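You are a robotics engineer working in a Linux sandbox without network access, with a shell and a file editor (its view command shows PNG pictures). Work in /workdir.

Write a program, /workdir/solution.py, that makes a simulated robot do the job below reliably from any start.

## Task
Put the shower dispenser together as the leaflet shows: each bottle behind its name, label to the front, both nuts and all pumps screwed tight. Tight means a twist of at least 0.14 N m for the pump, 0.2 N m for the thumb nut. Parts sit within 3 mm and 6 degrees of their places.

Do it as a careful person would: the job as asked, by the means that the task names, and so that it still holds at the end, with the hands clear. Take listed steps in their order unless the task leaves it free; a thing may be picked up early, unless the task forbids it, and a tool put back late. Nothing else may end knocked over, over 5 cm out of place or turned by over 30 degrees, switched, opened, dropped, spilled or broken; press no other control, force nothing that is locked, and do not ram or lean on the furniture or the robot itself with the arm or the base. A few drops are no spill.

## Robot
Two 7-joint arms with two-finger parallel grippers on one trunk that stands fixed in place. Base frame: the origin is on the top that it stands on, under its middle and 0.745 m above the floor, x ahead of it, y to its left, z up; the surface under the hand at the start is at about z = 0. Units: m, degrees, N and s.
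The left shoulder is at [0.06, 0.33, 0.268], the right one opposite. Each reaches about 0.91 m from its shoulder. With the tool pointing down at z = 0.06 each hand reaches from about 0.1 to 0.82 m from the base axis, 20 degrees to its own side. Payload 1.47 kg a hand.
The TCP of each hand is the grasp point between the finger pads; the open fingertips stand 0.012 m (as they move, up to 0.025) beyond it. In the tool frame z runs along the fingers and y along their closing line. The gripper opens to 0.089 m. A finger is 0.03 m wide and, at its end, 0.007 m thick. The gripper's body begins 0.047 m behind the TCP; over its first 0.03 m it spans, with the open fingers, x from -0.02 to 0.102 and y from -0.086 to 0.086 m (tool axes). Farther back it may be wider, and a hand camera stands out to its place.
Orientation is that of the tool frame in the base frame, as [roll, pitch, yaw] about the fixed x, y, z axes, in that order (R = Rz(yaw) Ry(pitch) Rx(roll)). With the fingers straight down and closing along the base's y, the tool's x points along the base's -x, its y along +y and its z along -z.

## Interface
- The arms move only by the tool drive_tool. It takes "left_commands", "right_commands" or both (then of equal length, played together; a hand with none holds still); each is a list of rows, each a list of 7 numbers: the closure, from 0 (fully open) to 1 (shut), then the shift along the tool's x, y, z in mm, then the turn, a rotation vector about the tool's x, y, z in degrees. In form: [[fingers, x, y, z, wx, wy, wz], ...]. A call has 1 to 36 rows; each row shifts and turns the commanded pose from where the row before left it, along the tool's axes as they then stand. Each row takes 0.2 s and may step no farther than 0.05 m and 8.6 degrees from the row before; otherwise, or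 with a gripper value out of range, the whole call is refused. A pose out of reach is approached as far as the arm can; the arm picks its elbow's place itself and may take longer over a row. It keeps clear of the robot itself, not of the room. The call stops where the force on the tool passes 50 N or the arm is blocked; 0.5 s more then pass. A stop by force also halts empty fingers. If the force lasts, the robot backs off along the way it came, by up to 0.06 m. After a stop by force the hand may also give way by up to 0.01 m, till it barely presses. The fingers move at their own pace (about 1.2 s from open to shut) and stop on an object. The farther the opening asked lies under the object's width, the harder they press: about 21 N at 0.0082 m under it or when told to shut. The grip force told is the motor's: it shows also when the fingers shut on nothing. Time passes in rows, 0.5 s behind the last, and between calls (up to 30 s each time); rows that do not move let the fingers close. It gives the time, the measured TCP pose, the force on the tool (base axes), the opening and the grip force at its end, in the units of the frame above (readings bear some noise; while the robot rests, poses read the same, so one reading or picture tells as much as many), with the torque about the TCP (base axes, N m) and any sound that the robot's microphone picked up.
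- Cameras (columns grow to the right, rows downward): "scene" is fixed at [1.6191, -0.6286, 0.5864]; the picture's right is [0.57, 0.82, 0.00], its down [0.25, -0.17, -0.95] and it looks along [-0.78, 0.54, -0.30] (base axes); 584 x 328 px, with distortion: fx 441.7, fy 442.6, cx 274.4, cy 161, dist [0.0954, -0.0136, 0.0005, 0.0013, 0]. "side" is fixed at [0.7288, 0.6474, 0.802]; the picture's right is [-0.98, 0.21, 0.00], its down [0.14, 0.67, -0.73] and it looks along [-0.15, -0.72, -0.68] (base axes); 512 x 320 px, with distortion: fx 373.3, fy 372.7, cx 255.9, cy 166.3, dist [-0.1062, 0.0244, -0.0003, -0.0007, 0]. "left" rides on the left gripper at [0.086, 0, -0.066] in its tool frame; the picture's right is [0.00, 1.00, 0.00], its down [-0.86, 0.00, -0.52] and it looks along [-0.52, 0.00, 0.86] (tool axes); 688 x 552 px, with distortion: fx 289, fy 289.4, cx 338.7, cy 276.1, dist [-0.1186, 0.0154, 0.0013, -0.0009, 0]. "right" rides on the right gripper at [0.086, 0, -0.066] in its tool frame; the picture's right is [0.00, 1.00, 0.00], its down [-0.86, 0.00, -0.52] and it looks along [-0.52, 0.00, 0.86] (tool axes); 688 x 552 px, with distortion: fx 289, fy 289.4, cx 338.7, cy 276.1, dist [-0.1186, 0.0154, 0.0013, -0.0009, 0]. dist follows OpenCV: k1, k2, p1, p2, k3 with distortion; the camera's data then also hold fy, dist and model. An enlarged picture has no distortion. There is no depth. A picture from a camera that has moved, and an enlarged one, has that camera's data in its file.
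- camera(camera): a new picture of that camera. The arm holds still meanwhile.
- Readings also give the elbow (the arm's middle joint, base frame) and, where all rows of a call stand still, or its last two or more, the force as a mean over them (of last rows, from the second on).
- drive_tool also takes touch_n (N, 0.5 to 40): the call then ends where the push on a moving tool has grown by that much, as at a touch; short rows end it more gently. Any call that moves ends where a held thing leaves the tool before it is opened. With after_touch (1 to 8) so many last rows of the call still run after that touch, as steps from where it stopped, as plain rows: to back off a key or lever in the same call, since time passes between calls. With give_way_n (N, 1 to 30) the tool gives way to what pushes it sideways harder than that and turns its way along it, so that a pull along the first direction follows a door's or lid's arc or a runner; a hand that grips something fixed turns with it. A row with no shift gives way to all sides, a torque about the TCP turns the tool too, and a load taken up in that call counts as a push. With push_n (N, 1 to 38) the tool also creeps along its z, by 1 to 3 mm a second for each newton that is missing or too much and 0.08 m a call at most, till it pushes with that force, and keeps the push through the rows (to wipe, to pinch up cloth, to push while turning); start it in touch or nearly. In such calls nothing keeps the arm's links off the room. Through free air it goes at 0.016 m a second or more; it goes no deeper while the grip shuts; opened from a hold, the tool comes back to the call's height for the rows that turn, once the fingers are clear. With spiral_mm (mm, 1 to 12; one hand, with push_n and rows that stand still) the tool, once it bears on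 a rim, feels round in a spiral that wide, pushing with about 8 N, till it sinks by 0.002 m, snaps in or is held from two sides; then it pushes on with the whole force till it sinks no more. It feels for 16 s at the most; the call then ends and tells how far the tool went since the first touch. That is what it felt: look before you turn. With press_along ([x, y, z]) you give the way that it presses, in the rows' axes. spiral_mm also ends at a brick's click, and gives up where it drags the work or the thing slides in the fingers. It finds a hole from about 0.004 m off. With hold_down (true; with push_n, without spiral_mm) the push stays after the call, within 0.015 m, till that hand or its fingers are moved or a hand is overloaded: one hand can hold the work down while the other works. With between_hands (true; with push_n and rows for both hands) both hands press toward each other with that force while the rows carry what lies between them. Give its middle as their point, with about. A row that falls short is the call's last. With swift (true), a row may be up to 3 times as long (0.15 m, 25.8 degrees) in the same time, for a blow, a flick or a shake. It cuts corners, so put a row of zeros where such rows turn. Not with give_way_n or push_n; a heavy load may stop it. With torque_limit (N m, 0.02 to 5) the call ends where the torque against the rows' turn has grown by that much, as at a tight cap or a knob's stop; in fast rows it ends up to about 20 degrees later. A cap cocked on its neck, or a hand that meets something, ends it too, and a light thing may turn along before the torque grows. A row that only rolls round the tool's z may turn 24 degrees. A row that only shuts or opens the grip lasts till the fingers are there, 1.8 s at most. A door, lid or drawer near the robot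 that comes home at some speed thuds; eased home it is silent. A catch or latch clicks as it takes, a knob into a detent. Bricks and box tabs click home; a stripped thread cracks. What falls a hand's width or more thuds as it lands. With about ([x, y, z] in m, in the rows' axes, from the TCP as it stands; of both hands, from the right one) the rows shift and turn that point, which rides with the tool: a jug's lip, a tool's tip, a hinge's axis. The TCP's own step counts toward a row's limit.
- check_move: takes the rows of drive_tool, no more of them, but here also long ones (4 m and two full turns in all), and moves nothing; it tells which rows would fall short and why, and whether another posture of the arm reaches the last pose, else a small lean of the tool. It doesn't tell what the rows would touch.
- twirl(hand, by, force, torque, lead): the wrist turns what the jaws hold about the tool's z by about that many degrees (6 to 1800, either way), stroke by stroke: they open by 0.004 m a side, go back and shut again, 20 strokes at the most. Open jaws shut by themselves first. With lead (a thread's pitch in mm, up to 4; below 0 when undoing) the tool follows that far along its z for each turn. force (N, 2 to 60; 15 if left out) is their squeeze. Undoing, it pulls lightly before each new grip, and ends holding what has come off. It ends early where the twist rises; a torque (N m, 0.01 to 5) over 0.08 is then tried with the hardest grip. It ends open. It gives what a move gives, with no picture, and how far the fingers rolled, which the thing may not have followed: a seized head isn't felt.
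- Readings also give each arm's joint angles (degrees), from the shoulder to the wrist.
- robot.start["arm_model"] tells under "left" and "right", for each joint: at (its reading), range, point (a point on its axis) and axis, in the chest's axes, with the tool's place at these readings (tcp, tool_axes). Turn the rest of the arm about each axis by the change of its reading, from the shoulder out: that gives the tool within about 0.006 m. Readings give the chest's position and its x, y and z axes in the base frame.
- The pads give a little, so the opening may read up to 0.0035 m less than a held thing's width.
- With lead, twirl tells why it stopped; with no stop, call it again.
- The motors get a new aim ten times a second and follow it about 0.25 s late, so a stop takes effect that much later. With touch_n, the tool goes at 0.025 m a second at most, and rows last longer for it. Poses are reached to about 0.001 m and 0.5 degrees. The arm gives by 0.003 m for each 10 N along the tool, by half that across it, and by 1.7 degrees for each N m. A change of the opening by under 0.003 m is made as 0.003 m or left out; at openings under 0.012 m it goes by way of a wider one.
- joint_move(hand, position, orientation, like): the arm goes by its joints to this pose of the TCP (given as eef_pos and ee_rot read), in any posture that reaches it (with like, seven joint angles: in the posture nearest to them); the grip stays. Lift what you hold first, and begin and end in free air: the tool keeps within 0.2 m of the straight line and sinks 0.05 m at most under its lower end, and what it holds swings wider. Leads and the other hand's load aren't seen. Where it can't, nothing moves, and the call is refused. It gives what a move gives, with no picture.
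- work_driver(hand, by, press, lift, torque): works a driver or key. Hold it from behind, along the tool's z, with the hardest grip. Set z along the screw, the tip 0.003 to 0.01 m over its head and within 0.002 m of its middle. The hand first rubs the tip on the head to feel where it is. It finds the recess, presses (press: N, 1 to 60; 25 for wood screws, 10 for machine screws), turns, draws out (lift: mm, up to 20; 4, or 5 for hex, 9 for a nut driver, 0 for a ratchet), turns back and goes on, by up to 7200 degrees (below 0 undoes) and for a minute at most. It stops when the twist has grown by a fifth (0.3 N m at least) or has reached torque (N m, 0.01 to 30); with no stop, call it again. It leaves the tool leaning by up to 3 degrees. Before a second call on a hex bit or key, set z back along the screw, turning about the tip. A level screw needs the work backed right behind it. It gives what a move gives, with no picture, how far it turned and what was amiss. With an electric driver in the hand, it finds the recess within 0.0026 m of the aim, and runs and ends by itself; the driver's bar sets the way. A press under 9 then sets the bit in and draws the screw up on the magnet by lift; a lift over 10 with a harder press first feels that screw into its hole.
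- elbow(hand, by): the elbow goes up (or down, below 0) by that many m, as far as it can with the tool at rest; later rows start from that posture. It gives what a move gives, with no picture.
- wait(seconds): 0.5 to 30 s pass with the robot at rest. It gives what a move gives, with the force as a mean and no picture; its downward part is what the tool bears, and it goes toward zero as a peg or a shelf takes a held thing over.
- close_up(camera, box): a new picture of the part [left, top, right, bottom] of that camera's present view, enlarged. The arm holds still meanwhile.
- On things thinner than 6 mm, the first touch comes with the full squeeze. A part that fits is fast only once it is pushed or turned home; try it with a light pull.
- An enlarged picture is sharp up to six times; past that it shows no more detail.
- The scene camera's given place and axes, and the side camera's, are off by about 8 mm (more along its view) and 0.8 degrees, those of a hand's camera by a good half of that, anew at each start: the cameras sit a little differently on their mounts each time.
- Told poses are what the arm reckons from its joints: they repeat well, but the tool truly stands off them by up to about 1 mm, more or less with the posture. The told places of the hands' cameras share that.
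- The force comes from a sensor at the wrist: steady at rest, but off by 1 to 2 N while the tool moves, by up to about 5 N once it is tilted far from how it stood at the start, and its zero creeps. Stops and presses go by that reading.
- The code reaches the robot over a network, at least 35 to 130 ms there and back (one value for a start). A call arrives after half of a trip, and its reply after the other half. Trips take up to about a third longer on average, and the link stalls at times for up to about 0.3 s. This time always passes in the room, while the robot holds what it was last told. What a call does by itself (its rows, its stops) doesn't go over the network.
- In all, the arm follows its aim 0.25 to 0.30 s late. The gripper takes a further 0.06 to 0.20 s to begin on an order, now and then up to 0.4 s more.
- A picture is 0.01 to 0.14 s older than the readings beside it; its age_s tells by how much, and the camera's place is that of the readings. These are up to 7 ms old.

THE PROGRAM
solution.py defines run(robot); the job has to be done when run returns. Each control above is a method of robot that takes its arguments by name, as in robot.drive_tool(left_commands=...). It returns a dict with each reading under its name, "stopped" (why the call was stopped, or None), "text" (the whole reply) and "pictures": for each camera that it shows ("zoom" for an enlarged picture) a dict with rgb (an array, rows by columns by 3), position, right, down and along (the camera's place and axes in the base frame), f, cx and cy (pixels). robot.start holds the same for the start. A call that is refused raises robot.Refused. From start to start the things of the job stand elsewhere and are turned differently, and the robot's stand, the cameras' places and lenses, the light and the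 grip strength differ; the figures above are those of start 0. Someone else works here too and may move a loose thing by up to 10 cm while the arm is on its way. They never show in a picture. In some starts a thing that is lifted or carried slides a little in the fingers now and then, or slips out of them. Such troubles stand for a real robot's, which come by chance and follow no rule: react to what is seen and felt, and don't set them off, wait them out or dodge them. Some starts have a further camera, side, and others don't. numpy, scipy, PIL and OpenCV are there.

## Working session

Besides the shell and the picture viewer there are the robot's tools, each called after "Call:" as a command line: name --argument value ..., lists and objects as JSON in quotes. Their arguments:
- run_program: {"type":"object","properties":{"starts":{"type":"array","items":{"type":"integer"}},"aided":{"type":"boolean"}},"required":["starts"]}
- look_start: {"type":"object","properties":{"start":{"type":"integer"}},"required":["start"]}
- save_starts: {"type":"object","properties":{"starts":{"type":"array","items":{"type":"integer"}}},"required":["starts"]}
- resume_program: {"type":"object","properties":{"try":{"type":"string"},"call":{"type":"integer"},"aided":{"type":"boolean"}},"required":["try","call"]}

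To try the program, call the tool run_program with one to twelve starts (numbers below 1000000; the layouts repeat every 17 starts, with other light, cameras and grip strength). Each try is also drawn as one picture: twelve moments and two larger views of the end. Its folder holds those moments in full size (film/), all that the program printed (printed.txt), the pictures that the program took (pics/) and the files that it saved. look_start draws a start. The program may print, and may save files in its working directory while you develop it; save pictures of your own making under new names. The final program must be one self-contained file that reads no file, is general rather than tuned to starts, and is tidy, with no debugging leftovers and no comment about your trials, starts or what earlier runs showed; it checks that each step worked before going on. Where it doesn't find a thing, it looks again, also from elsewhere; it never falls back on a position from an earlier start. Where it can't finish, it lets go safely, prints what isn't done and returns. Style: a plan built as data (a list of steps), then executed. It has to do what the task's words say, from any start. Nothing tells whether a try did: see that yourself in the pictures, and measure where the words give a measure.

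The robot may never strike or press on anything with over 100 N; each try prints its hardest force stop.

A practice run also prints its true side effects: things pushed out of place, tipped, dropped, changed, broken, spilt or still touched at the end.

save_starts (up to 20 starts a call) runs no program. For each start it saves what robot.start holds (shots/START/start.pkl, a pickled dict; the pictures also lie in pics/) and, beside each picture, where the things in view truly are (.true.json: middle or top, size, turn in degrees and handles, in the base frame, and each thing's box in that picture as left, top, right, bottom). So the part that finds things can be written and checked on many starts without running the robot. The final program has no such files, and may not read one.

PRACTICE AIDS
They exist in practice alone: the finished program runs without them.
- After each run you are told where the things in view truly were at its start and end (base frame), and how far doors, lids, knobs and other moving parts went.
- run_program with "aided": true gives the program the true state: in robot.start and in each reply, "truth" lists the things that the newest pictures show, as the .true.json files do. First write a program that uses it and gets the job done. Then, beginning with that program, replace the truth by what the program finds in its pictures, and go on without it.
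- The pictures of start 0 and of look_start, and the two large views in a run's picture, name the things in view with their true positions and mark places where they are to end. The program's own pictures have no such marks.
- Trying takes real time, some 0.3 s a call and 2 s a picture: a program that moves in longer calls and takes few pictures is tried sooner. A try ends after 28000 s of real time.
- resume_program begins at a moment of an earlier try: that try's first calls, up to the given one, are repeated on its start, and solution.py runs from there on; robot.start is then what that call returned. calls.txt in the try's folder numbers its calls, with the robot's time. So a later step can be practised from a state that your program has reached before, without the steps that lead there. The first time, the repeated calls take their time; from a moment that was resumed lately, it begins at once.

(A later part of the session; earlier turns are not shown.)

```bash
cd /workdir && cat src/c_space.py src/d_sight.py
```

```text
# ---------------------------------------------------------------- free space

def block(low, high, spacing=0.01):
    """Points over the faces of a box."""
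    axes = [np.linspace(a, b, max(2, int(np.ceil(abs(b - a) / spacing)) + 1)) for a, b in zip(low, high)]
    points = np.array(list(product(*axes)))
    return points[(np.isclose(points, low) | np.isclose(points, high)).any(axis=1)]


def ring(radius, z, count=24):
    angle = np.linspace(0, 2 * np.pi, count, endpoint=False)
    return np.c_[radius * np.cos(angle), radius * np.sin(angle), np.full(count, z)]


def hand_pieces(opening):
    """The fingers, their links and the hand's body, as clouds of points in the tool frame."""
    inner, tip = opening / 2, fingertip_reach(opening)
    knuckle = np.array([0, np.interp(opening, [0, 0.045, 0.089], [0.055, 0.071, 0.087]),
                        np.interp(opening, [0, 0.045, 0.089], [-0.041, -0.047, -0.069])])
    link = np.linspace([0, inner + 0.016, tip - 0.042], knuckle, 9)
    root = np.linspace([0, inner + 0.003, tip - 0.042], [0, 0.015, -0.06], 9)
    finger = [np.vstack([block((-0.016, inner, tip - 0.04), (0.016, inner + 0.007, tip)),
                         block((-0.010, inner + 0.007, tip - 0.04), (0.010, inner + 0.013, tip - 0.01))]),
              np.vstack([bar + (x, 0, 0) for bar in (link, root) for x in np.linspace(-0.011, 0.011, 5)])]
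    round_slice = np.sign(ring(1, 0, 32)) * np.abs(ring(1, 0, 32)) ** 0.6
    body = [round_slice * (np.interp(z, [-0.145, -0.047], [0.036, 0.024]), 0.051, 0) + (0, 0, z)
            for z in np.linspace(-0.145, -0.047, 8)]
    return [*finger, *[piece * (1, -1, 1) for piece in finger],
            np.vstack([*body, block((-0.02, -0.04, -0.048), (0.02, 0.04, -0.047), 0.006)])]


def hand_points(opening):
    """The outline of the hand, with its plug, camera and wrist."""
    return np.vstack([*hand_pieces(opening),
                      block((-0.056, -0.018, -0.119), (-0.033, 0.018, -0.081), 0.013),
                      block((0.074, -0.014, -0.097), (0.109, 0.014, -0.062), 0.007),
                      np.linspace((0.036, 0, -0.118), (0.08, 0, -0.087), 6),
                      ring(0.052, -0.16), ring(0.05, -0.20), ring(0.06, -0.24), ring(0.07, -0.30)])


class Box:
    def __init__(self, frame, low, high):
        low, high = np.array(low, float), np.array(high, float)
        middle = frame @ pose((low + high) / 2)
        self.into, self.half = inverse(middle), (high - low) / 2
        extent = np.abs(middle[:3, :3]) @ self.half
        self.low, self.high = middle[:3, 3] - extent, middle[:3, 3] + extent

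    def distance(self, points):
        beyond = np.abs(apply(self.into, points)) - self.half
        return np.linalg.norm(np.maximum(beyond, 0), axis=1) + np.minimum(beyond.max(axis=1), 0)


def clearance(points, boxes, enough=0.02):
    """The least distance from the points to the boxes, below zero where one is inside."""
    low, high = points.min(axis=0) - enough, points.max(axis=0) + enough
    near = [box for box in boxes if (box.low < high).all() and (box.high > low).all()]
    return min([enough] + [float(box.distance(points).min()) for box in near])


SOLIDS = {
    "bottle": [((-BOTTLE_HALF, -BOTTLE_HALF, 0), (BOTTLE_HALF, BOTTLE_HALF, BOTTLE_SHOULDER)),
               ((-NECK_RADIUS, -NECK_RADIUS, BOTTLE_SHOULDER), (NECK_RADIUS, NECK_RADIUS, BOTTLE_TOP))],
    "bar": [((-BAR_HALF[0], -BAR_HALF[1], 0), (BAR_HALF[0], BAR_HALF[1], BAR_THICK))],
    "nut": [((-0.011, -0.011, 0), (0.011, 0.011, NUT_HEIGHT))],
    "pump": [((-0.015, -0.015, 0), (0.015, 0.015, COLLAR_HEIGHT)),
             ((-0.011, -0.011, COLLAR_HEIGHT), (0.011, 0.011, PUMP_TOP)),
             ((0, -0.004, 0.032), (NOZZLE_REACH, 0.004, 0.038)),
             ((-0.003, -0.003, -TUBE_LENGTH), (0.003, 0.003, 0))],
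    "holder": [((-BASE_HALF[0], -BASE_HALF[1], 0), (BASE_HALF[0], BASE_HALF[1], BASE_TOP)),
               ((-POCKET_HALF, -0.101, 0), (POCKET_HALF, 0.101, POCKET_TOP)),
               *[((-POST_RADIUS, y - POST_RADIUS, 0), (POST_RADIUS, y + POST_RADIUS, POST_TOP)) for y in POST_YS],
               *[((-0.003, y - 0.003, 0), (0.003, y + 0.003, STUD_TOP)) for y in POST_YS]],
    "bar rest": [((-0.026, -0.042, -BAR_REST), (0.026, 0.042, 0.01))],
    "rack": [((-0.021, RACK_ENDS[0], 0), (0.021, RACK_ENDS[1], RACK_TOP))],
}


def solids(kind, frame):
    return [Box(frame, low, high) for low, high in SOLIDS[kind]]


def outline(kind):
    return np.vstack([block(low, high, 0.015) for low, high in SOLIDS[kind]])


# ---------------------------------------------------------------- what things look like

def drum(radius, low, high):
    return np.vstack([ring(radius, low), ring(radius, high)])


def brick(low, high, rounding=0.0):
    corners = np.array(list(product(*zip(np.add(low, rounding), np.subtract(high, rounding)))))
    ball = np.array([way for way in product((-1, 0, 1), repeat=3) if any(way)], float)
    ball *= rounding / np.linalg.norm(ball, axis=1, keepdims=True)
    return np.unique((corners[:, None] + ball).reshape(-1, 3).round(6), axis=0)


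def along(loop, spacing):
    """Evenly spaced points round a loop, and its direction at each."""
    sides = np.roll(loop, -1, axis=0) - loop
    lengths = np.linalg.norm(sides, axis=1) + 1e-12
    ends = np.cumsum(lengths)
    marks = (np.arange(max(8, ends[-1] // spacing)) + 0.5) / max(8, ends[-1] // spacing) * ends[-1]
    side = np.searchsorted(ends, marks)
    ways = sides[side] / lengths[side, None]
    return loop[side] + ways * (marks - ends[side] + lengths[side])[:, None], ways


class Shape:
    """Convex pieces that make the silhouette, and rims: flat loops, each running anticlockwise
    round what has its colour. Glossy faces, given as planes, mirror their surroundings at a slant."""

    def __init__(self, pieces, rims=(), silhouette=True, glossy=()):
        self.pieces, self.rims, self.silhouette, self.glossy = pieces, rims, silhouette, np.reshape(glossy, (-1, 4))
        faces = [np.unique(ConvexHull(piece).equations.round(6), axis=0) for piece in pieces]
        self.planes, self.firsts = np.vstack(faces), np.cumsum([0] + [len(face) for face in faces[:-1]])

    def blocks(self, eye, points, limit):
        """Whether the rays from the eye through the points enter the shape before this share of the way."""
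        gap = -(self.planes[:, :3] @ eye + self.planes[:, 3]) - 0.0005
        rate = (points - eye) @ self.planes[:, :3].T + 1e-12
        enter = np.maximum.reduceat(np.where(rate < 0, gap / rate, 0), self.firsts, axis=1)
        leave = np.minimum.reduceat(np.where(rate > 0, gap / rate, limit), self.firsts, axis=1)
        return (enter < np.minimum(leave, limit)).any(axis=1)

    def edges(self, seen_from):
        """Points, directions and colour of the edges that show, given the shape's pose in a camera's frame."""
        eye = inverse(seen_from)[:3, 3]
        spacing = max(norm(eye) / 80, 0.0015)
        slant = (self.glossy[:, :3] @ eye + self.glossy[:, 3]) / norm(eye)
        mirrors = self.glossy[(slant > -0.02) & (slant < 0.2)]
        for piece in self.pieces if self.silhouette else ():
            local = apply(seen_from, piece)
            if local[:, 2].min() > 0.01:
                flat = (local[:, :2] / local[:, 2:]).astype(np.float32)
                points, ways = along(piece[cv2.convexHull(flat, clockwise=True, returnPoints=False)[:, 0]], spacing)
                keep = ~self.blocks(eye, points, 9) & (points @ mirrors[:, :3].T + mirrors[:, 3] < -0.0052).all(axis=1)
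                yield points[keep], ways[keep], None
        for rim in self.rims:
            way = eye - rim.loop.mean(axis=0)
            if way @ rim.facing > 0.2 * norm(way):
                points, ways = along(rim.loop, spacing)
                keep = ~self.blocks(eye, points, 0.99)
                yield points[keep], ways[keep], rim.colour


@dataclass(frozen=True)
class Rim:
    loop: np.ndarray
    facing: tuple = (0, 0, 1)
    colour: str = None


LABEL = np.array([(BOTTLE_HALF, y, z) for y, z in ((-0.019, 0.039), (0.019, 0.039), (0.019, 0.094), (-0.019, 0.094))])
BAR_FACE = np.array([(x, y, 1) for x, y in ((-1, -1), (1, -1), (1, 1), (-1, 1))]) * (*BAR_HALF, BAR_THICK)
BAR_HOLES = [ring(0.014, BAR_THICK) + (0, y, 0) for y in POCKET_YS] + [ring(0.0036, BAR_THICK) + (0, y, 0) for y in POST_YS]
NECK = drum(NECK_RADIUS, BOTTLE_SHOULDER, BOTTLE_TOP)
MOUTH = Rim(ring(MOUTH_RADIUS, BOTTLE_TOP), colour="dark")
PUMP_BODY = Shape([drum(COLLAR_RADIUS, 0, COLLAR_HEIGHT), drum(0.005, COLLAR_HEIGHT, 0.026),
                   drum(HEAD_RADIUS, 0.026, PUMP_TOP)])

SHAPES = {
    "holder": Shape([brick((-BASE_HALF[0], -BASE_HALF[1], 0), (*BASE_HALF, BASE_TOP), 0.002),
                     *[brick((-POCKET_HALF, y - POCKET_HALF, 0), (POCKET_HALF, y + POCKET_HALF, POCKET_TOP))
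                       for y in POCKET_YS]]),
    "rack": Shape([*[brick((-0.021, RACK_ENDS[0], z - 0.006), (0.021, RACK_ENDS[1], z)) for z in (RACK_SHELF, RACK_TOP)],
                   *[brick((-0.021, y, 0), (0.021, y - 0.006 * np.sign(y), RACK_TOP)) for y in RACK_ENDS]]),
    "neck": Shape([NECK], [MOUTH]),
    "bottle": Shape([brick((-BOTTLE_HALF, -BOTTLE_HALF, 0), (BOTTLE_HALF, BOTTLE_HALF, BOTTLE_SHOULDER), 0.0048), NECK],
                    [MOUTH, Rim(LABEL, (1, 0, 0), "pale")],
                    glossy=[(x, y, 0, -BOTTLE_HALF) for x, y in ((1, 0), (-1, 0), (0, 1), (0, -1))]),
    "bar": Shape([brick((-BAR_HALF[0], -BAR_HALF[1], 0), (*BAR_HALF, BAR_THICK))],
                 [Rim(BAR_FACE), *[Rim(hole[::-1]) for hole in BAR_HOLES]], silhouette=False),
    "nut": Shape([drum(NUT_RADIUS, 0.005, NUT_HEIGHT), drum(0.007, 0, 0.005)],
                 [Rim(ring(0.003, NUT_HEIGHT), colour="dark"), Rim(ring(0.003, 0)[::-1], (0, 0, -1), "dark")]),
    "pump": Shape([*PUMP_BODY.pieces, brick((0, -0.004, 0.032), (NOZZLE_REACH, 0.004, 0.038), 0.001)]),
}

# Hues as (red - green, green - blue) over brightness, in light that makes the work board grey.
HUES = {"orange": (0.63, 0.55), "green": (-0.56, 0.32), "blue": (-0.33, -0.58), "brass": (0.27, 0.72)}


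@dataclass(eq=False)
class Part:
    name: str
    kind: str
    colour: str
    frame: np.ndarray = None
    last_seen: np.ndarray = None
    home: np.ndarray = None
    screwed: float = 0.0


class Lens:
    """How a hand camera truly sits on its mount, and how it renders the work board's colour."""

    def __init__(self):
        self.frame = np.eye(4)
        self.board = np.array([133.0, 120.0, 100.0])


class View:
    """One picture of a hand camera."""

    def __init__(self, picture, arm):
        self.rgb, self.lens = cv2.GaussianBlur(picture["rgb"].astype(np.float32), (0, 0), 0.7), arm.lens
        axes = Rotation.from_matrix(np.array([picture["right"], picture["down"], picture["along"]]).T)
        self.told = pose(picture["position"], axes.as_rotvec(degrees=True))
        self.focal = np.array([picture["f"], picture.get("fy", picture["f"])])
        self.centre = np.array([picture["cx"], picture["cy"]])
        self.distortion = picture.get("dist", [0] * 5)
        self.hand = [apply(arm.tool, piece) for piece in hand_pieces(arm.opening)]
        self.maps, self.clear = {}, self.beside_hand()

    def renew(self):
        """Take up what has been learnt about the lens."""
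        self.maps, self.clear = {}, self.beside_hand()

    @property
    def frame(self):
        return self.told @ self.lens.frame

    def project(self, local):
        """Pixels of points in the camera's frame; those beside or behind it land far outside."""
        depth = np.maximum(local[..., 2], np.hypot(local[..., 0], local[..., 1]) / 2.2 + 1e-9)
        x, y = local[..., 0] / depth, local[..., 1] / depth
        k1, k2, p1, p2, k3 = self.distortion
        r = x * x + y * y
        gain = 1 + r * (k1 + r * (k2 + r * k3))
        bent = [x * gain + 2 * p1 * x * y + p2 * (r + 2 * x * x), y * gain + p1 * (r + 2 * y * y) + 2 * p2 * x * y]
        return np.where(depth[..., None] > local[..., 2:], -1000, np.stack(bent, -1) * self.focal + self.centre)

    def pixels(self, points):
        return self.project(apply(inverse(self.frame), points))

    def beside_hand(self):
        """An image that is 1 where the hand does not hide the scene."""
        clear = np.zeros(self.rgb.shape[:2], np.float32)
        clear[3:-3, 3:-3] = 1
        for piece in self.hand:
            pixels = self.pixels(piece)
            pixels = pixels[pixels[:, 0] > -1000]
            if len(pixels) > 2:
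                cv2.fillConvexPoly(clear, cv2.convexHull(pixels.astype(np.int32)), 0)
        return cv2.erode(clear, np.ones((5, 5)))

    def map(self, colour):
        """An image that is about 1 where the picture has this colour and lower elsewhere."""
        if colour not in self.maps:
            red, green, blue = cv2.split(self.rgb / self.lens.board.astype(np.float32))
            level = (red + green + blue) / 3 + 0.05
            warm, yellow = (red - green) / level, (green - blue) / level
            if colour in HUES:
                image = 1 - np.hypot(warm - HUES[colour][0], yellow - HUES[colour][1]) / 0.6
            elif colour == "black":
                image = 1.35 * (1 - np.minimum(level, 1.5)) - 1.5 * np.maximum(np.hypot(warm, yellow + 0.07) - 0.15, 0)
            elif colour == "steel":
                image = 0.3 + 0.5 * level - 4 * np.minimum(np.hypot(warm + 0.06, yellow + 0.16), 0.3)
            elif colour == "pale":
                image = 1 - np.hypot(warm + 0.03, yellow + 0.08) / 0.6 + 0.7 * np.minimum(level - 1, 0)
            else:
                image = -np.log(level + 0.2)
            self.maps[colour] = image.astype(np.float32)
        return self.maps[colour]


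def sample(image, pixels):
    """Values of an image at any array of pixels; 0 outside it."""
    flat = np.ascontiguousarray(pixels, np.float32).reshape(-1, 2)
    grid = np.resize(flat, (len(flat) // 1000 + 1, 1000, 2)) if len(flat) else np.zeros((1, 1, 2), np.float32)
    values = cv2.remap(image, grid, None, cv2.INTER_LINEAR).reshape(-1, *image.shape[2:])
    return values[:len(flat)].reshape(*pixels.shape[:-1], *image.shape[2:])


def in_sight(view, points, others):
    """Which points are in the picture and hidden neither by the hand nor by other parts."""
    seen = sample(view.clear, view.pixels(points)) > 0.99
    for other in others:
        into = inverse(other.frame)
        seen[seen] = ~SHAPES[other.kind].blocks(apply(into, view.frame[:3, 3]), apply(into, points[seen]), 0.995)
    return seen


# ---------------------------------------------------------------- fitting shapes to pictures

def steepest(fall, steps, near, width):
    """For each row, the place and height of the best peak of fall that is close to near."""
    peaks = (fall[:, 1:-1] >= fall[:, :-2]) & (fall[:, 1:-1] > fall[:, 2:])
    best = np.argmax(fall[:, 1:-1] * peaks / (1 + ((steps[1:-1] - near) / width) ** 2), axis=1)
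    before, peak, after = (fall[np.arange(len(best)), best + k] for k in range(3))
    place = steps[1 + best] + 0.25 * np.clip((after - before) / (2 * peak - before - after + 1e-6), -1, 1)
    return place, peak * peaks[np.arange(len(best)), best]


def find_edges(view, pixels, normals, colour, reach):
    """How far out along the normals the colour ends, and how sure that is."""
    def across(offsets):
        return pixels[:, None] + normals[:, None] * offsets[..., None]

    steps = np.arange(-reach - 1, reach + 1.1, 0.5)
    clear = sample(view.clear, across(steps)) > 0.99
    fall = sample(view.map(colour), across(steps - 1)) - sample(view.map(colour), across(steps + 1))
    rough, contrast = steepest(fall * clear, steps, 0, reach)
    close = np.arange(-2, 2.1, 0.5)
    change = sample(view.rgb, across(rough[:, None] + close - 0.7)) - sample(view.rgb, across(rough[:, None] + close + 0.7))
    fine, sharp = steepest((change * change[:, 3:6].sum(axis=1, keepdims=True)).sum(axis=2), close, 0, 2)
    return rough + fine * (sharp > 0), np.clip(contrast / 0.2 - 0.25, 0, 1) * np.where(sharp > 0, 1, 0.3)


class Edges:
    """Points on the edges that a part should show in a view, and how far off the picture has them."""

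    def __init__(self, view, part, others, reach):
        seen_from = inverse(view.frame) @ part.frame
        others = [other for other in others if other is not part]
        found = [np.zeros((0, 9))]
        for points, ways, colour in SHAPES[part.kind].edges(seen_from):
            keep = in_sight(view, apply(part.frame, points), others)
            points, ways = points[keep], ways[keep]
            pixels = view.project(apply(seen_from, points))
            normals = (view.project(apply(seen_from, points + 1e-4 * ways)) - pixels) @ [[0, 1], [-1, 0]]
            normals /= np.linalg.norm(normals, axis=1, keepdims=True) + 1e-12
            found.append(np.column_stack([points, pixels, normals,
                                          *find_edges(view, pixels, normals, colour or part.colour, reach)]))
        found = np.vstack(found)
        self.points, self.pixels, self.normals = found[:, :3], found[:, 3:5], found[:, 5:7]
        self.miss, self.weight = found[:, 7], found[:, 8]
        local = apply(seen_from, self.points)
        slope = np.stack([((view.project(local + 1e-5 * axis) - self.pixels) * self.normals).sum(axis=1) / 1e-5
                          for axis in np.eye(3)], axis=1)
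        own = slope @ seen_from[:3, :3]
        self.by_part = np.hstack([rate @ part.frame[:3, :3].T for rate in (own, np.radians(np.cross(self.points, own)))])
        self.by_lens = -np.c_[slope, np.radians(np.cross(local, slope))]


def poses(positions, turns):
    out = np.tile(np.eye(4), (len(turns), 1, 1))
    out[:, :3, :3], out[:, :3, 3] = Rotation.from_rotvec(turns, degrees=True).as_matrix(), positions
    return out


def at_each(frames, points):
    return points @ frames[:, :3, :3].swapaxes(1, 2) + frames[:, None, :3, 3]


def nudged(frame, changes):
    """The frame, shifted and turned on the spot by each of the changes."""
    return poses(frame[:3, 3] + changes[:, :3], changes[:, 3:]) @ pose(-frame[:3, 3]) @ frame


def fit(views, spreads, others=(), reaches=(8, 5, 3, 2, 2)):
    """Move parts and lenses, each by about its spread (three shifts, three turns, in the base's axes) at
    most, until the parts' edges lie on those in the views. Gives for each part the share of its edges that do."""
    bodies = list(spreads)
    parts = [body for body in bodies if isinstance(body, Part)]
    starts, scale = [body.frame for body in bodies], np.concatenate([spreads[body] for body in bodies]) + 1e-9
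    for reach in reaches:
        edges = {(view, part): Edges(view, part, others, reach) for view, part in product(views, parts)}
        slopes = np.vstack([np.hstack([edge.by_part * (body is part) + edge.by_lens * (body is view.lens)
                                       for body in bodies]) for (view, part), edge in edges.items()]) * scale
        miss, weight = (np.concatenate([getattr(edge, key) for edge in edges.values()]) for key in ("miss", "weight"))
        strayed = np.concatenate([np.r_[(body.frame - start)[:3, 3], turn_of(body.frame @ inverse(start))]
                                  for start, body in zip(starts, bodies)]) / scale * (scale > 1e-8)
        step = np.zeros(len(scale))
        for _ in range(6):
            trust = 0.3 * weight / (1 + ((miss - slopes @ step) / (0.25 * reach)) ** 2)
            step = np.linalg.solve(slopes.T @ (slopes * trust[:, None]) + np.eye(len(scale)),
                                   slopes.T @ (trust * miss) - strayed)
        for body, change in zip(bodies, (step * scale).reshape(-1, 6)):
            body.frame = nudged(body.frame, change[None])[0]
    matched = {part: np.concatenate([edges[view, part].weight * (np.abs(edges[view, part].miss) < 1.3) for view in views])
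               for part in parts}
    return {part: float(shares.sum() / (len(shares) + 3)) for part, shares in matched.items()}


# ---------------------------------------------------------------- searching

def pairs(xs, ys, z):
    return np.array([(x, y, z) for x, y in product(xs, ys)])


# For each kind: points inside it, which show its colour from every side, and points round it.
PROBES = {
    "holder": (pairs((-0.036, 0, 0.036), np.linspace(-0.13, 0.13, 7), 0.01),
               np.vstack([pairs((-0.065, 0.065), np.linspace(-0.13, 0.13, 5), 0),
                          pairs((-0.035, -0.02, 0.02, 0.035), (-0.16, 0.16), 0)])),
    "bottle": (np.vstack([block((-0.021, -0.021, 0.005), (0.021, 0.021, 0.1), 0.035), ring(0.009, 0.127, 8)]),
               np.vstack([ring(0.046, 0.02, 8), ring(0.046, 0.09, 8), ring(0.024, 0.13, 8)])),
    "bar": (np.vstack([pairs((-0.018, 0.018), np.linspace(-0.13, 0.13, 8), 0.005),
                       pairs((0,), (-0.1, -0.035, 0.035, 0.1), 0.005)]),
            np.vstack([pairs((-0.032, 0.032), np.linspace(-0.13, 0.13, 5), 0.005),
                       pairs((-0.005, 0.005), (-0.148, *POCKET_YS, 0.148), 0.005)])),
    "nut": (np.vstack([ring(0.009, 0.007, 6), ring(0.009, 0.014, 6)]), ring(0.02, 0.01, 10)),
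    "pump": (np.vstack([ring(0.013, 0.003, 6), ring(0.013, 0.013, 6), ring(0.008, 0.037, 6),
                        pairs(np.linspace(0.016, 0.03, 6), (0,), 0.035)]),
             np.vstack([ring(0.025, 0.008, 8), ring(0.02, 0.035, 8)[1:], ring(0.01, -0.012, 4)])),
}
HEARTS = {"holder": (0, 0, 0.01), "bottle": (0, 0, 0.06), "bar": (0, 0.035, 0.005), "nut": (0, 0, 0.009),
          "pump": (0, 0, 0.015)}


def coloured(views, colour, points, others=()):
    """For each point, the share of the views in which it lies on this colour."""
    hits, looks = 0, 0.4
    for view in views:
        pixels = view.pixels(points)
        seen = in_sight(view, points, others) if others else sample(view.clear, pixels)
        hits, looks = hits + seen * np.clip(sample(view.map(colour), pixels) / 0.3 - 1.2, 0, 1), looks + seen
    return hits / looks


def likeness(views, part, frames, others=()):
    """For each pose, how well the part's colour fills its shape and no more than that."""
    scores = []
    for batch in np.array_split(frames, len(frames) // 5000 + 1):
        inside, outside = (coloured(views, part.colour, at_each(batch, probes), others) for probes in PROBES[part.kind])
        scores.append(inside.mean(axis=1) - 0.6 * outside.mean(axis=1))
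    return np.concatenate(scores)


def candidates(views, part, spots, turns, spread, count):
    """The likeliest poses of a part that has its heart near one of the spots and about one of the turns."""
    centred = inverse(pose(HEARTS[part.kind]))
    shares = coloured(views, part.colour, spots)
    spots = spots[np.argsort(-shares)[:min(np.count_nonzero(shares > 0.3), 60000 // len(turns))]]
    frames = poses(np.repeat(spots, len(turns), axis=0), np.tile(turns, (len(spots), 1)))
    scores = likeness(views, part, frames @ centred) if len(frames) else np.zeros(0)
    chance, found = np.random.default_rng(0), []
    while len(found) < count and scores.max(initial=0) > 0.15:
        best = frames[np.argmax(scores)]
        alike = np.einsum("nij,ij->n", frames[:, :3, :3], best[:3, :3]) > 2.2
        scores[(np.linalg.norm(frames[:, :3, 3] - best[:3, 3], axis=1) < 0.025) & alike] = 0
        for shrink in (1, 0.7, 0.5, 0.35, 0.25):
            changes = chance.normal(size=(150, 6)) * spread * shrink
            likeliest = np.argsort(-likeness(views, part, nudged(best, changes) @ centred))[:10]
            best = nudged(best, changes[likeliest].mean(axis=0, keepdims=True))[0]
        found.append(best @ centred)
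    return found
```

```bash
cd /workdir && cat src/e_bench.py
```

```text
# ---------------------------------------------------------------- where everything is

BOTTLES = {"shampoo bottle": "orange", "shower gel bottle": "green", "hand soap bottle": "blue"}
NUTS = ("thumb nut 1", "thumb nut 2")
PUMPS = ("pump 1", "pump 2", "pump 3")

LEVEL = (0.01, 0.01, 0.0005, 0, 0, 8)
STANDING = (0.01, 0.01, 0.003, 0, 0, 8)
FREE = (0.01, 0.01, 0.01, 8, 8, 8)
ON_MOUNT = (0.005, 0.005, 0.005, 0.5, 0.5, 0.5)
IN_FINGERS = (0.0015, 0.0015, 0.006, 1.5, 1.5, 1.5)

LYING = (0.01, 0.01, 0.002, 2, 2, 8)
SETTLED = (0.002, 0.002, 0.0005, 1, 1, 3)
ZOOMS = {"bottle": 1, "bar": 1, "nut": 3, "pump": 2}


def yaws(step, span=360, spin=0, tip=0):
    """Rotation vectors of a part that is spun about its axis, tipped over, and turned to each yaw."""
    angles = [(yaw, tip, spin) for yaw in range(0, span, step)]
    return Rotation.from_euler("ZYZ", angles, degrees=True).as_rotvec(degrees=True)


# The ways in which each kind comes to rest, the proper one first: its heart's height over the board, and its turns.
RESTS = {
    "bottle": [(0.06, yaws(15, 90)), (BOTTLE_HALF, yaws(15, tip=90))],
    "bar": [(BAR_REST + 0.005, yaws(5, 180)), (0.005, yaws(5, 180))],
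    "nut": [(0.009, yaws(360)), (0.007, yaws(360, tip=180)), (NUT_RADIUS, yaws(30, tip=90)), (0.0114, yaws(30, tip=42))],
    "pump": [(RACK_TOP + 0.015, yaws(20)), (0.016, yaws(20, spin=60, tip=90)), (0.016, yaws(20, spin=-60, tip=90))],
}


def upside_down(height):
    return pose((0, 0, height), (180, 0, 0))


def heart(part):
    return apply(part.frame, HEARTS[part.kind])


def fallen(part):
    return part.kind != "bar" and tilt(part.frame) > 25


def overturned(part):
    return part.kind == "nut" and tilt(part.frame) > 135


def underside(kind, frame):
    """The height of a part's lowest point."""
    tube_end = [ring(TUBE_RADIUS, -TUBE_LENGTH)] * (kind == "pump")
    return apply(frame, np.vstack(SHAPES[kind].pieces + tube_end))[:, 2].min()


def resting(kind, frame):
    """A pose of the same attitude that has the part's heart over the origin and its lowest point at its height."""
    return pose(-np.r_[apply(frame, HEARTS[kind])[:2], underside(kind, frame)]) @ frame


def turn_to_nozzle(pump, views):
    """Spin a pump's frame to where the views show something narrow and black stand out from its body."""
    spins, shown = poses(np.zeros(3), yaws(5)), 0
    probes = at_each(spins, pairs(np.linspace(0.018, 0.03, 4), (-0.01, 0, 0.01), 0.035)).reshape(-1, 3)
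    for view in views:
        beside = ~PUMP_BODY.blocks(apply(inverse(pump.frame), view.frame[:3, 3]), probes, 9)
        shown += beside * (coloured([view], pump.colour, apply(pump.frame, probes)) - 0.2)
    pump.frame = pump.frame @ spins[np.argmax(shown.reshape(len(spins), -1, 3).sum(axis=1) @ (-0.3, 1, -0.3))]


class Bench:
    """What is known of the holder and the parts; a part that is lost has no frame."""

    def __init__(self):
        self.holder = Part("holder", "holder", "black")
        self.rack = Part("rack", "rack", "wood")
        self.parts = {name: Part(name, "bottle", colour) for name, colour in BOTTLES.items()}
        self.parts["locking bar"] = Part("locking bar", "bar", "steel")
        self.parts.update({name: Part(name, "nut", "brass") for name in NUTS})
        self.parts.update({name: Part(name, "pump", "black") for name in PUMPS})
        self.pockets, self.fitted, self.fixtures = {}, set(), []
        self.holder_in_doubt = False

    @property
    def known(self):
        return [part for part in (self.holder, *self.parts.values()) if part.frame is not None]

    @property
    def scene(self):
        return self.known + [self.rack] * (self.rack.frame is not None)

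    def obstacles(self, without=None):
        if not self.fixtures:
            return [Box(np.eye(4), (-1, -1, -0.1), (1, 1, 0.27))]
        return self.fixtures + [box for part in self.scene if part is not without for box in solids(part.kind, part.frame)]

    def spot_holder(self, views):
        """The holder's rough pose, front and back not told apart, or None."""
        spots = pairs(np.arange(0.15, 0.85, 0.015), np.arange(-0.6, 0.6, 0.015), BOARD_TOP + HEARTS["holder"][2])
        best, found = 0.45, None
        for frame in candidates(views, self.holder, spots, yaws(10, 180), (0.008, 0.008, 0, 0, 0, 5), 4):
            for view in views:
                trial = replace(self.holder, frame=frame)
                match = fit([view], {trial: LEVEL}, reaches=(10, 8, 5, 3))[trial]
                match *= in_sight(view, apply(trial.frame, PROBES["holder"][0]), []).mean()
                if match > best:
                    best, found = match, trial.frame
        return found

    def calibrate(self, views):
        """Learn each camera's colours and true place from the holder, and read its name plates."""
        board = apply(self.holder.frame, pairs((-0.075, -0.065, 0.065, 0.08, 0.095), np.linspace(-0.13, 0.13, 27), 0))
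        lenses = list(dict.fromkeys(view.lens for view in views))
        for lens in lenses:
            lens.board = np.median(np.vstack([sample(view.rgb, view.pixels(board))[in_sight(view, board, [])]
                                              for view in views if view.lens is lens] + [lens.board]), axis=0)
        for reaches in ((12, 8, 5), (4, 3, 2, 2)):
            match = fit(views, {self.holder: LEVEL, **dict.fromkeys(lenses, ON_MOUNT)}, reaches=reaches)
            for view in views:
                view.renew()
        return match[self.holder] > 0.7 and self.read_plates(views)

    def read_plates(self, views):
        """The name plates mark the holder's front, and each has the colour of its bottle."""
        readings = []
        for frame in (self.holder.frame, self.holder.frame @ pose(turn=(0, 0, 180))):
            facing = [view for view in views if apply(inverse(frame), view.frame[:3, 3])[0] > 0.06]
            plates = [apply(frame, block((0.0315, y - 0.024, 0.018), (0.0315, y + 0.024, 0.026), 0.004)) for y in POCKET_YS]
            for names in permutations(BOTTLES) if facing else ():
                shown = [max(sample(view.map(BOTTLES[name]), view.pixels(plate)).mean() for view in facing)
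                         for name, plate in zip(names, plates)]
                readings.append((np.mean(shown), frame, names))
        shown, frame, names = max(readings, key=lambda reading: reading[0], default=(-1, None, None))
        if shown < 0.1:
            return False
        self.holder.frame, self.pockets = frame, dict(zip(names, POCKET_YS))
        self.fixtures = [Box(frame, (-1, -1, -0.1), (1, 1, -BOARD_TOP)), Box(frame, (-0.1, -0.36, -0.1), (0.19, 0.36, 0)),
                         Box(frame, (-0.5, -0.27, 0), (-0.125, 0.4, 0.20)), Box(frame, (-0.5, -0.27, 0), (-0.19, 0.4, 0.28))]
        return True

    def spots(self, part, heights):
        """Places where the part's heart may be, away from other things of its colour."""
        step = 0.012 if part.kind == "bottle" else 0.006
        grid = np.meshgrid(np.arange(-0.2, 0.28, step), np.arange(-0.5, 0.5, step), heights)
        spots = apply(self.holder.frame, np.stack(grid, axis=-1).reshape(-1, 3))
        for other in self.known:
            if other is not part and other.colour == part.colour:
                for box in solids(other.kind, other.frame):
                    spots = spots[box.distance(spots) > 0.01]
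        return spots

    def best_fit(self, part, views, frames, sure, spread=None):
        """Fit the part from each of the poses; gives how well the best one does, and where it ends."""
        best = (0, None)
        for frame in frames:
            trial = replace(part, frame=frame)
            if part.kind == "bar" and tilt(frame) > 90:
                trial.frame = frame @ upside_down(BAR_THICK)
            if part.kind == "bottle":
                self.turn_to_label(trial, views)
            freedom = {trial: spread or (LYING if tilt(frame) > 2 else STANDING)}
            if part.kind == "pump":
                fit(views, freedom, self.scene, reaches=(8, 5))
                turn_to_nozzle(trial, views)
            score = fit(views, freedom, self.scene)[trial]
            if score > sure - 0.5 and not any(other.kind == part.kind and norm(heart(other) - heart(trial)) < 0.015
                                              for other in self.known):
                best = max(best, (score + likeness(views, trial, trial.frame[None], self.scene)[0], trial.frame),
                           key=lambda result: result[0])
        return best

    def find(self, part, views, hints=(), any_rest=False, sure=1.05):
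        """Search the views for a part that stands or, if allowed for, has fallen; tells whether it was found."""
        part.frame, frames = None, list(hints)
        if not views:
            return False
        spread = (0.005, 0.005, 0, 0, 0, 3 if part.kind == "bar" else 10)
        for height, turns in RESTS[part.kind][:None if any_rest else 1]:
            frames += candidates(views, part, self.spots(part, height), turns, spread, 3)
        score, frame = self.best_fit(part, views, frames, sure)
        if any_rest:
            frames = [frame] * (frame is not None)
            if score < 1.5:
                spots, turns = self.spots(part, np.arange(0, 0.16, 0.008)), Rotation.random(500, random_state=0)
                frames += candidates(views, part, spots, turns.as_rotvec(degrees=True), (0.005,) * 3 + (12,) * 3, 8)
            askew = self.best_fit(part, views, frames, sure, FREE)
            if askew[0] > score + 0.05:
                score, frame = askew
        part.frame = frame if score > sure else None
        return score > sure

    def turn_to_label(self, bottle, views):
        """Turn a bottle's frame to the face that bears the label; tells whether that face is sure."""
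        faces, marks = [bottle.frame @ pose(turn=(0, 0, angle)) for angle in (0, 90, 180, 270)], []
        others = [other for other in self.known if other.name != bottle.name]
        for face in faces:
            label = apply(face, block((BOTTLE_HALF, -0.012, 0.045), (BOTTLE_HALF, 0.012, 0.075), 0.008))
            total, weight = 0, 0
            for view in views:
                way, seen = view.frame[:3, 3] - label.mean(axis=0), in_sight(view, label, others)
                slant = way @ face[:3, 0] / norm(way)
                if slant > 0.22 and seen.mean() > 0.5:
                    pale, own = (sample(view.map(colour), view.pixels(label[seen])) for colour in ("pale", bottle.colour))
                    total, weight = total + np.median(pale - own) * slant ** 2, weight + slant ** 2
            marks.append(total / weight if weight else np.nan)
        second, first = np.argsort(np.nan_to_num(marks, nan=0.3))[-2:]
        bottle.frame = faces[first]
        return marks[first] > 0.5 or (np.isnan(marks[first]) and marks[second] < 0.1)

    def settle(self, views):
        """Fit the lenses and everything found to all the views at once, and note where the rack is."""
        lenses = dict.fromkeys((view.lens for view in views), ON_MOUNT)
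        spreads = {part: LEVEL if part.kind != "pump" else STANDING for part in self.known}
        fit(views, {**spreads, **lenses}, self.known, reaches=(3, 2, 2))
        for names, axis in ((NUTS, 1), (PUMPS, 0)):
            frames = sorted((self.parts[name].frame for name in names),
                            key=lambda frame: (inverse(self.holder.frame) @ frame)[axis, 3])
            for name, frame in zip(names, frames):
                self.parts[name].frame = frame
        for part in self.parts.values():
            part.home = part.frame
        first, _, last = (self.parts[name].frame[:3, 3] for name in PUMPS)
        self.rack.frame = upright((first + last) / 2 - UP * RACK_TOP, bearing(last - first) + 90)

    def lose(self, part, where=None):
        part.last_seen, part.frame = part.frame if where is None else where, None
        self.fitted.discard(part)

    def recheck(self, part, views, spread=None):
        """Fit a part afresh from where it should be; gives the share of its edges that match."""
        trial, others = replace(part), [other for other in self.scene if other is not part]
        match = fit(views, {trial: spread or (LEVEL if tilt(part.frame) < 2 else SETTLED)}, others)[trial]
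        part.frame = trial.frame if match > 0.35 else part.frame
        return match

    def disturbed(self, part, views):
        """The loose parts round this one that the views do not show where they were."""
        return [other for other in self.known[1:] if other is not part and other not in self.fitted
                and norm((heart(other) - heart(part))[:2]) < 0.16 and self.recheck(other, views) < 0.4]

    def move_holder(self, frame):
        for part in self.fitted:
            part.frame = frame @ inverse(self.holder.frame) @ part.frame
        self.holder.frame = frame

    def follow_holder(self, views):
        """Take up a small shift of the holder, as these views see it."""
        trial, parts = replace(self.holder), self.known[1:]
        match = fit(views, {trial: (0.002, 0.002, 0.0003, 0, 0, 0.4)}, parts, reaches=(5, 3, 2))[trial]
        if match > 0.6:
            self.move_holder(trial.frame)
        elif match < 0.45 and sum(len(Edges(view, trial, parts, 2).points) for view in views) > 40:
            self.holder_in_doubt = True
            raise Setback("the holder is not where it was seen")

    def regain_holder(self, views):
        """Find the holder again after it has been moved."""
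        for frame in (self.holder.frame, self.spot_holder(views)):
            if frame is None:
                continue
            if abs(wrap(heading(frame) - heading(self.holder.frame))) > 90:
                frame = frame @ pose(turn=(0, 0, 180))
            trial, before = replace(self.holder, frame=frame), self.holder.frame
            self.move_holder(frame)
            self.holder_in_doubt = fit(views, {trial: LEVEL}, self.known[1:])[trial] < 0.65
            self.move_holder(before if self.holder_in_doubt else trial.frame)
            if not self.holder_in_doubt:
                return
        raise Setback("the holder is not to be found")

    def in_fingers(self, part, view, tool):
        """Fit a held part, which may have slid along the fingers."""
        trials = [replace(part, frame=pose(tool[:3, 2] * slide) @ part.frame)
                  for slide in (0, 0.003, -0.003, 0.006, 0.009, 0.012)]
        matches = [fit([view], {trial: IN_FINGERS}, reaches=(8, 6, 4, 3, 2))[trial] for trial in trials]
        best = int(np.argmax(np.array(matches) - 0.01 * np.arange(len(trials))))
        if matches[best] > 0.45:
            part.frame = trials[best].frame

    def bottle_under(self, pump):
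        pocket = POCKET_YS[PUMPS.index(pump.name)]
        return next(self.parts[name] for name, y in self.pockets.items() if y == pocket)

    def follow_neck(self, pump, view):
        """A bottle has some play in its pocket, so see where the neck for this pump is."""
        bottle = self.bottle_under(pump)
        neck = replace(bottle, kind="neck")
        others = [other for other in self.known if other is not bottle]
        if fit([view], {neck: (0.002, 0.002, 0.0005, 0, 0, 0)}, others, reaches=(6, 4, 3, 2))[neck] > 0.5:
            bottle.frame = neck.frame

    def goal(self, part):
        """Where a part belongs; for a nut or a pump, where it rests on the start of its thread."""
        holder = self.holder.frame
        if part.kind == "bottle":
            return holder @ pose((0, self.pockets[part.name], BASE_TOP))
        if part.kind == "bar":
            return holder @ pose((0, 0, POST_TOP))
        thread = THREADS[part.kind]
        if part.kind == "nut":
            return holder @ pose((0, POST_YS[NUTS.index(part.name)], POST_TOP + BAR_THICK + thread.depth))
        seat = apply(self.bottle_under(part).frame, (0, 0, COLLAR_SEAT + thread.depth))
        return upright(seat, heading(holder) + wrap(thread.travel + 4))

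    def in_place(self, part):
        miss = inverse(self.goal(part)) @ part.frame
        depth = THREADS[part.kind].depth if part.kind in THREADS else 0
        turn = wrap(2 * heading(miss)) / 2 if part.kind == "bar" else heading(miss)
        return (norm(miss[:2, 3]) < 0.004 and -depth - 0.003 < miss[2, 3] < 0.003 and tilt(miss) < 5
                and (abs(turn) < 8 or part.kind == "nut" or part.screwed > 0))

    def screwed_down(self, part):
        height = part.frame[2, 3] - self.goal(part)[2, 3] + THREADS[part.kind].depth
        return self.in_place(part) and height < 0.0025

    def free_spots(self, part):
        """Bare places on the board, the nearest to the part first."""
        spots = apply(self.holder.frame, pairs(np.arange(-0.05, 0.16, 0.04), np.arange(-0.32, 0.22, 0.04), 0))
        boxes = self.obstacles(without=part) + solids("bar rest", self.parts["locking bar"].home)
        room = np.array(list(product(*[np.linspace(-0.04, 0.04, 5)] * 2, (0.008, 0.015, 0.03, 0.06, 0.1))))
        spots = [spot for spot in spots if clearance(room + spot, boxes) > 0.005]
        return [pose(spot) for spot in sorted(spots, key=lambda spot: norm(spot - heart(part)))]

    def next_places(self, part):
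        """Where the part is to go next: to its goal or, if it has fallen, somewhere to stand."""
        if not fallen(part):
            return [self.goal(part)]
        return [self.goal(part), part.home] if part.kind == "pump" else self.free_spots(part)[:3]

    def resting_places(self, part):
        """Poses that have room for the part in the attitude in which it rests now."""
        if part.kind in ("bar", "pump") and not fallen(part):
            return [part.home]
        boxes, places = self.obstacles(without=part) + solids("bar rest", self.parts["locking bar"].home), []
        for spot, turn in product(self.free_spots(part), (0,) if overturned(part) else range(0, 360, 30)):
            frame = spot @ pose(turn=(0, 0, turn)) @ resting(part.kind, part.frame)
            points = apply(frame, outline(part.kind))
            points[:, 2] = np.maximum(points[:, 2], BOARD_TOP + 0.015)
            places += [frame] * (clearance(points, boxes) > 0.012)
        return places
```

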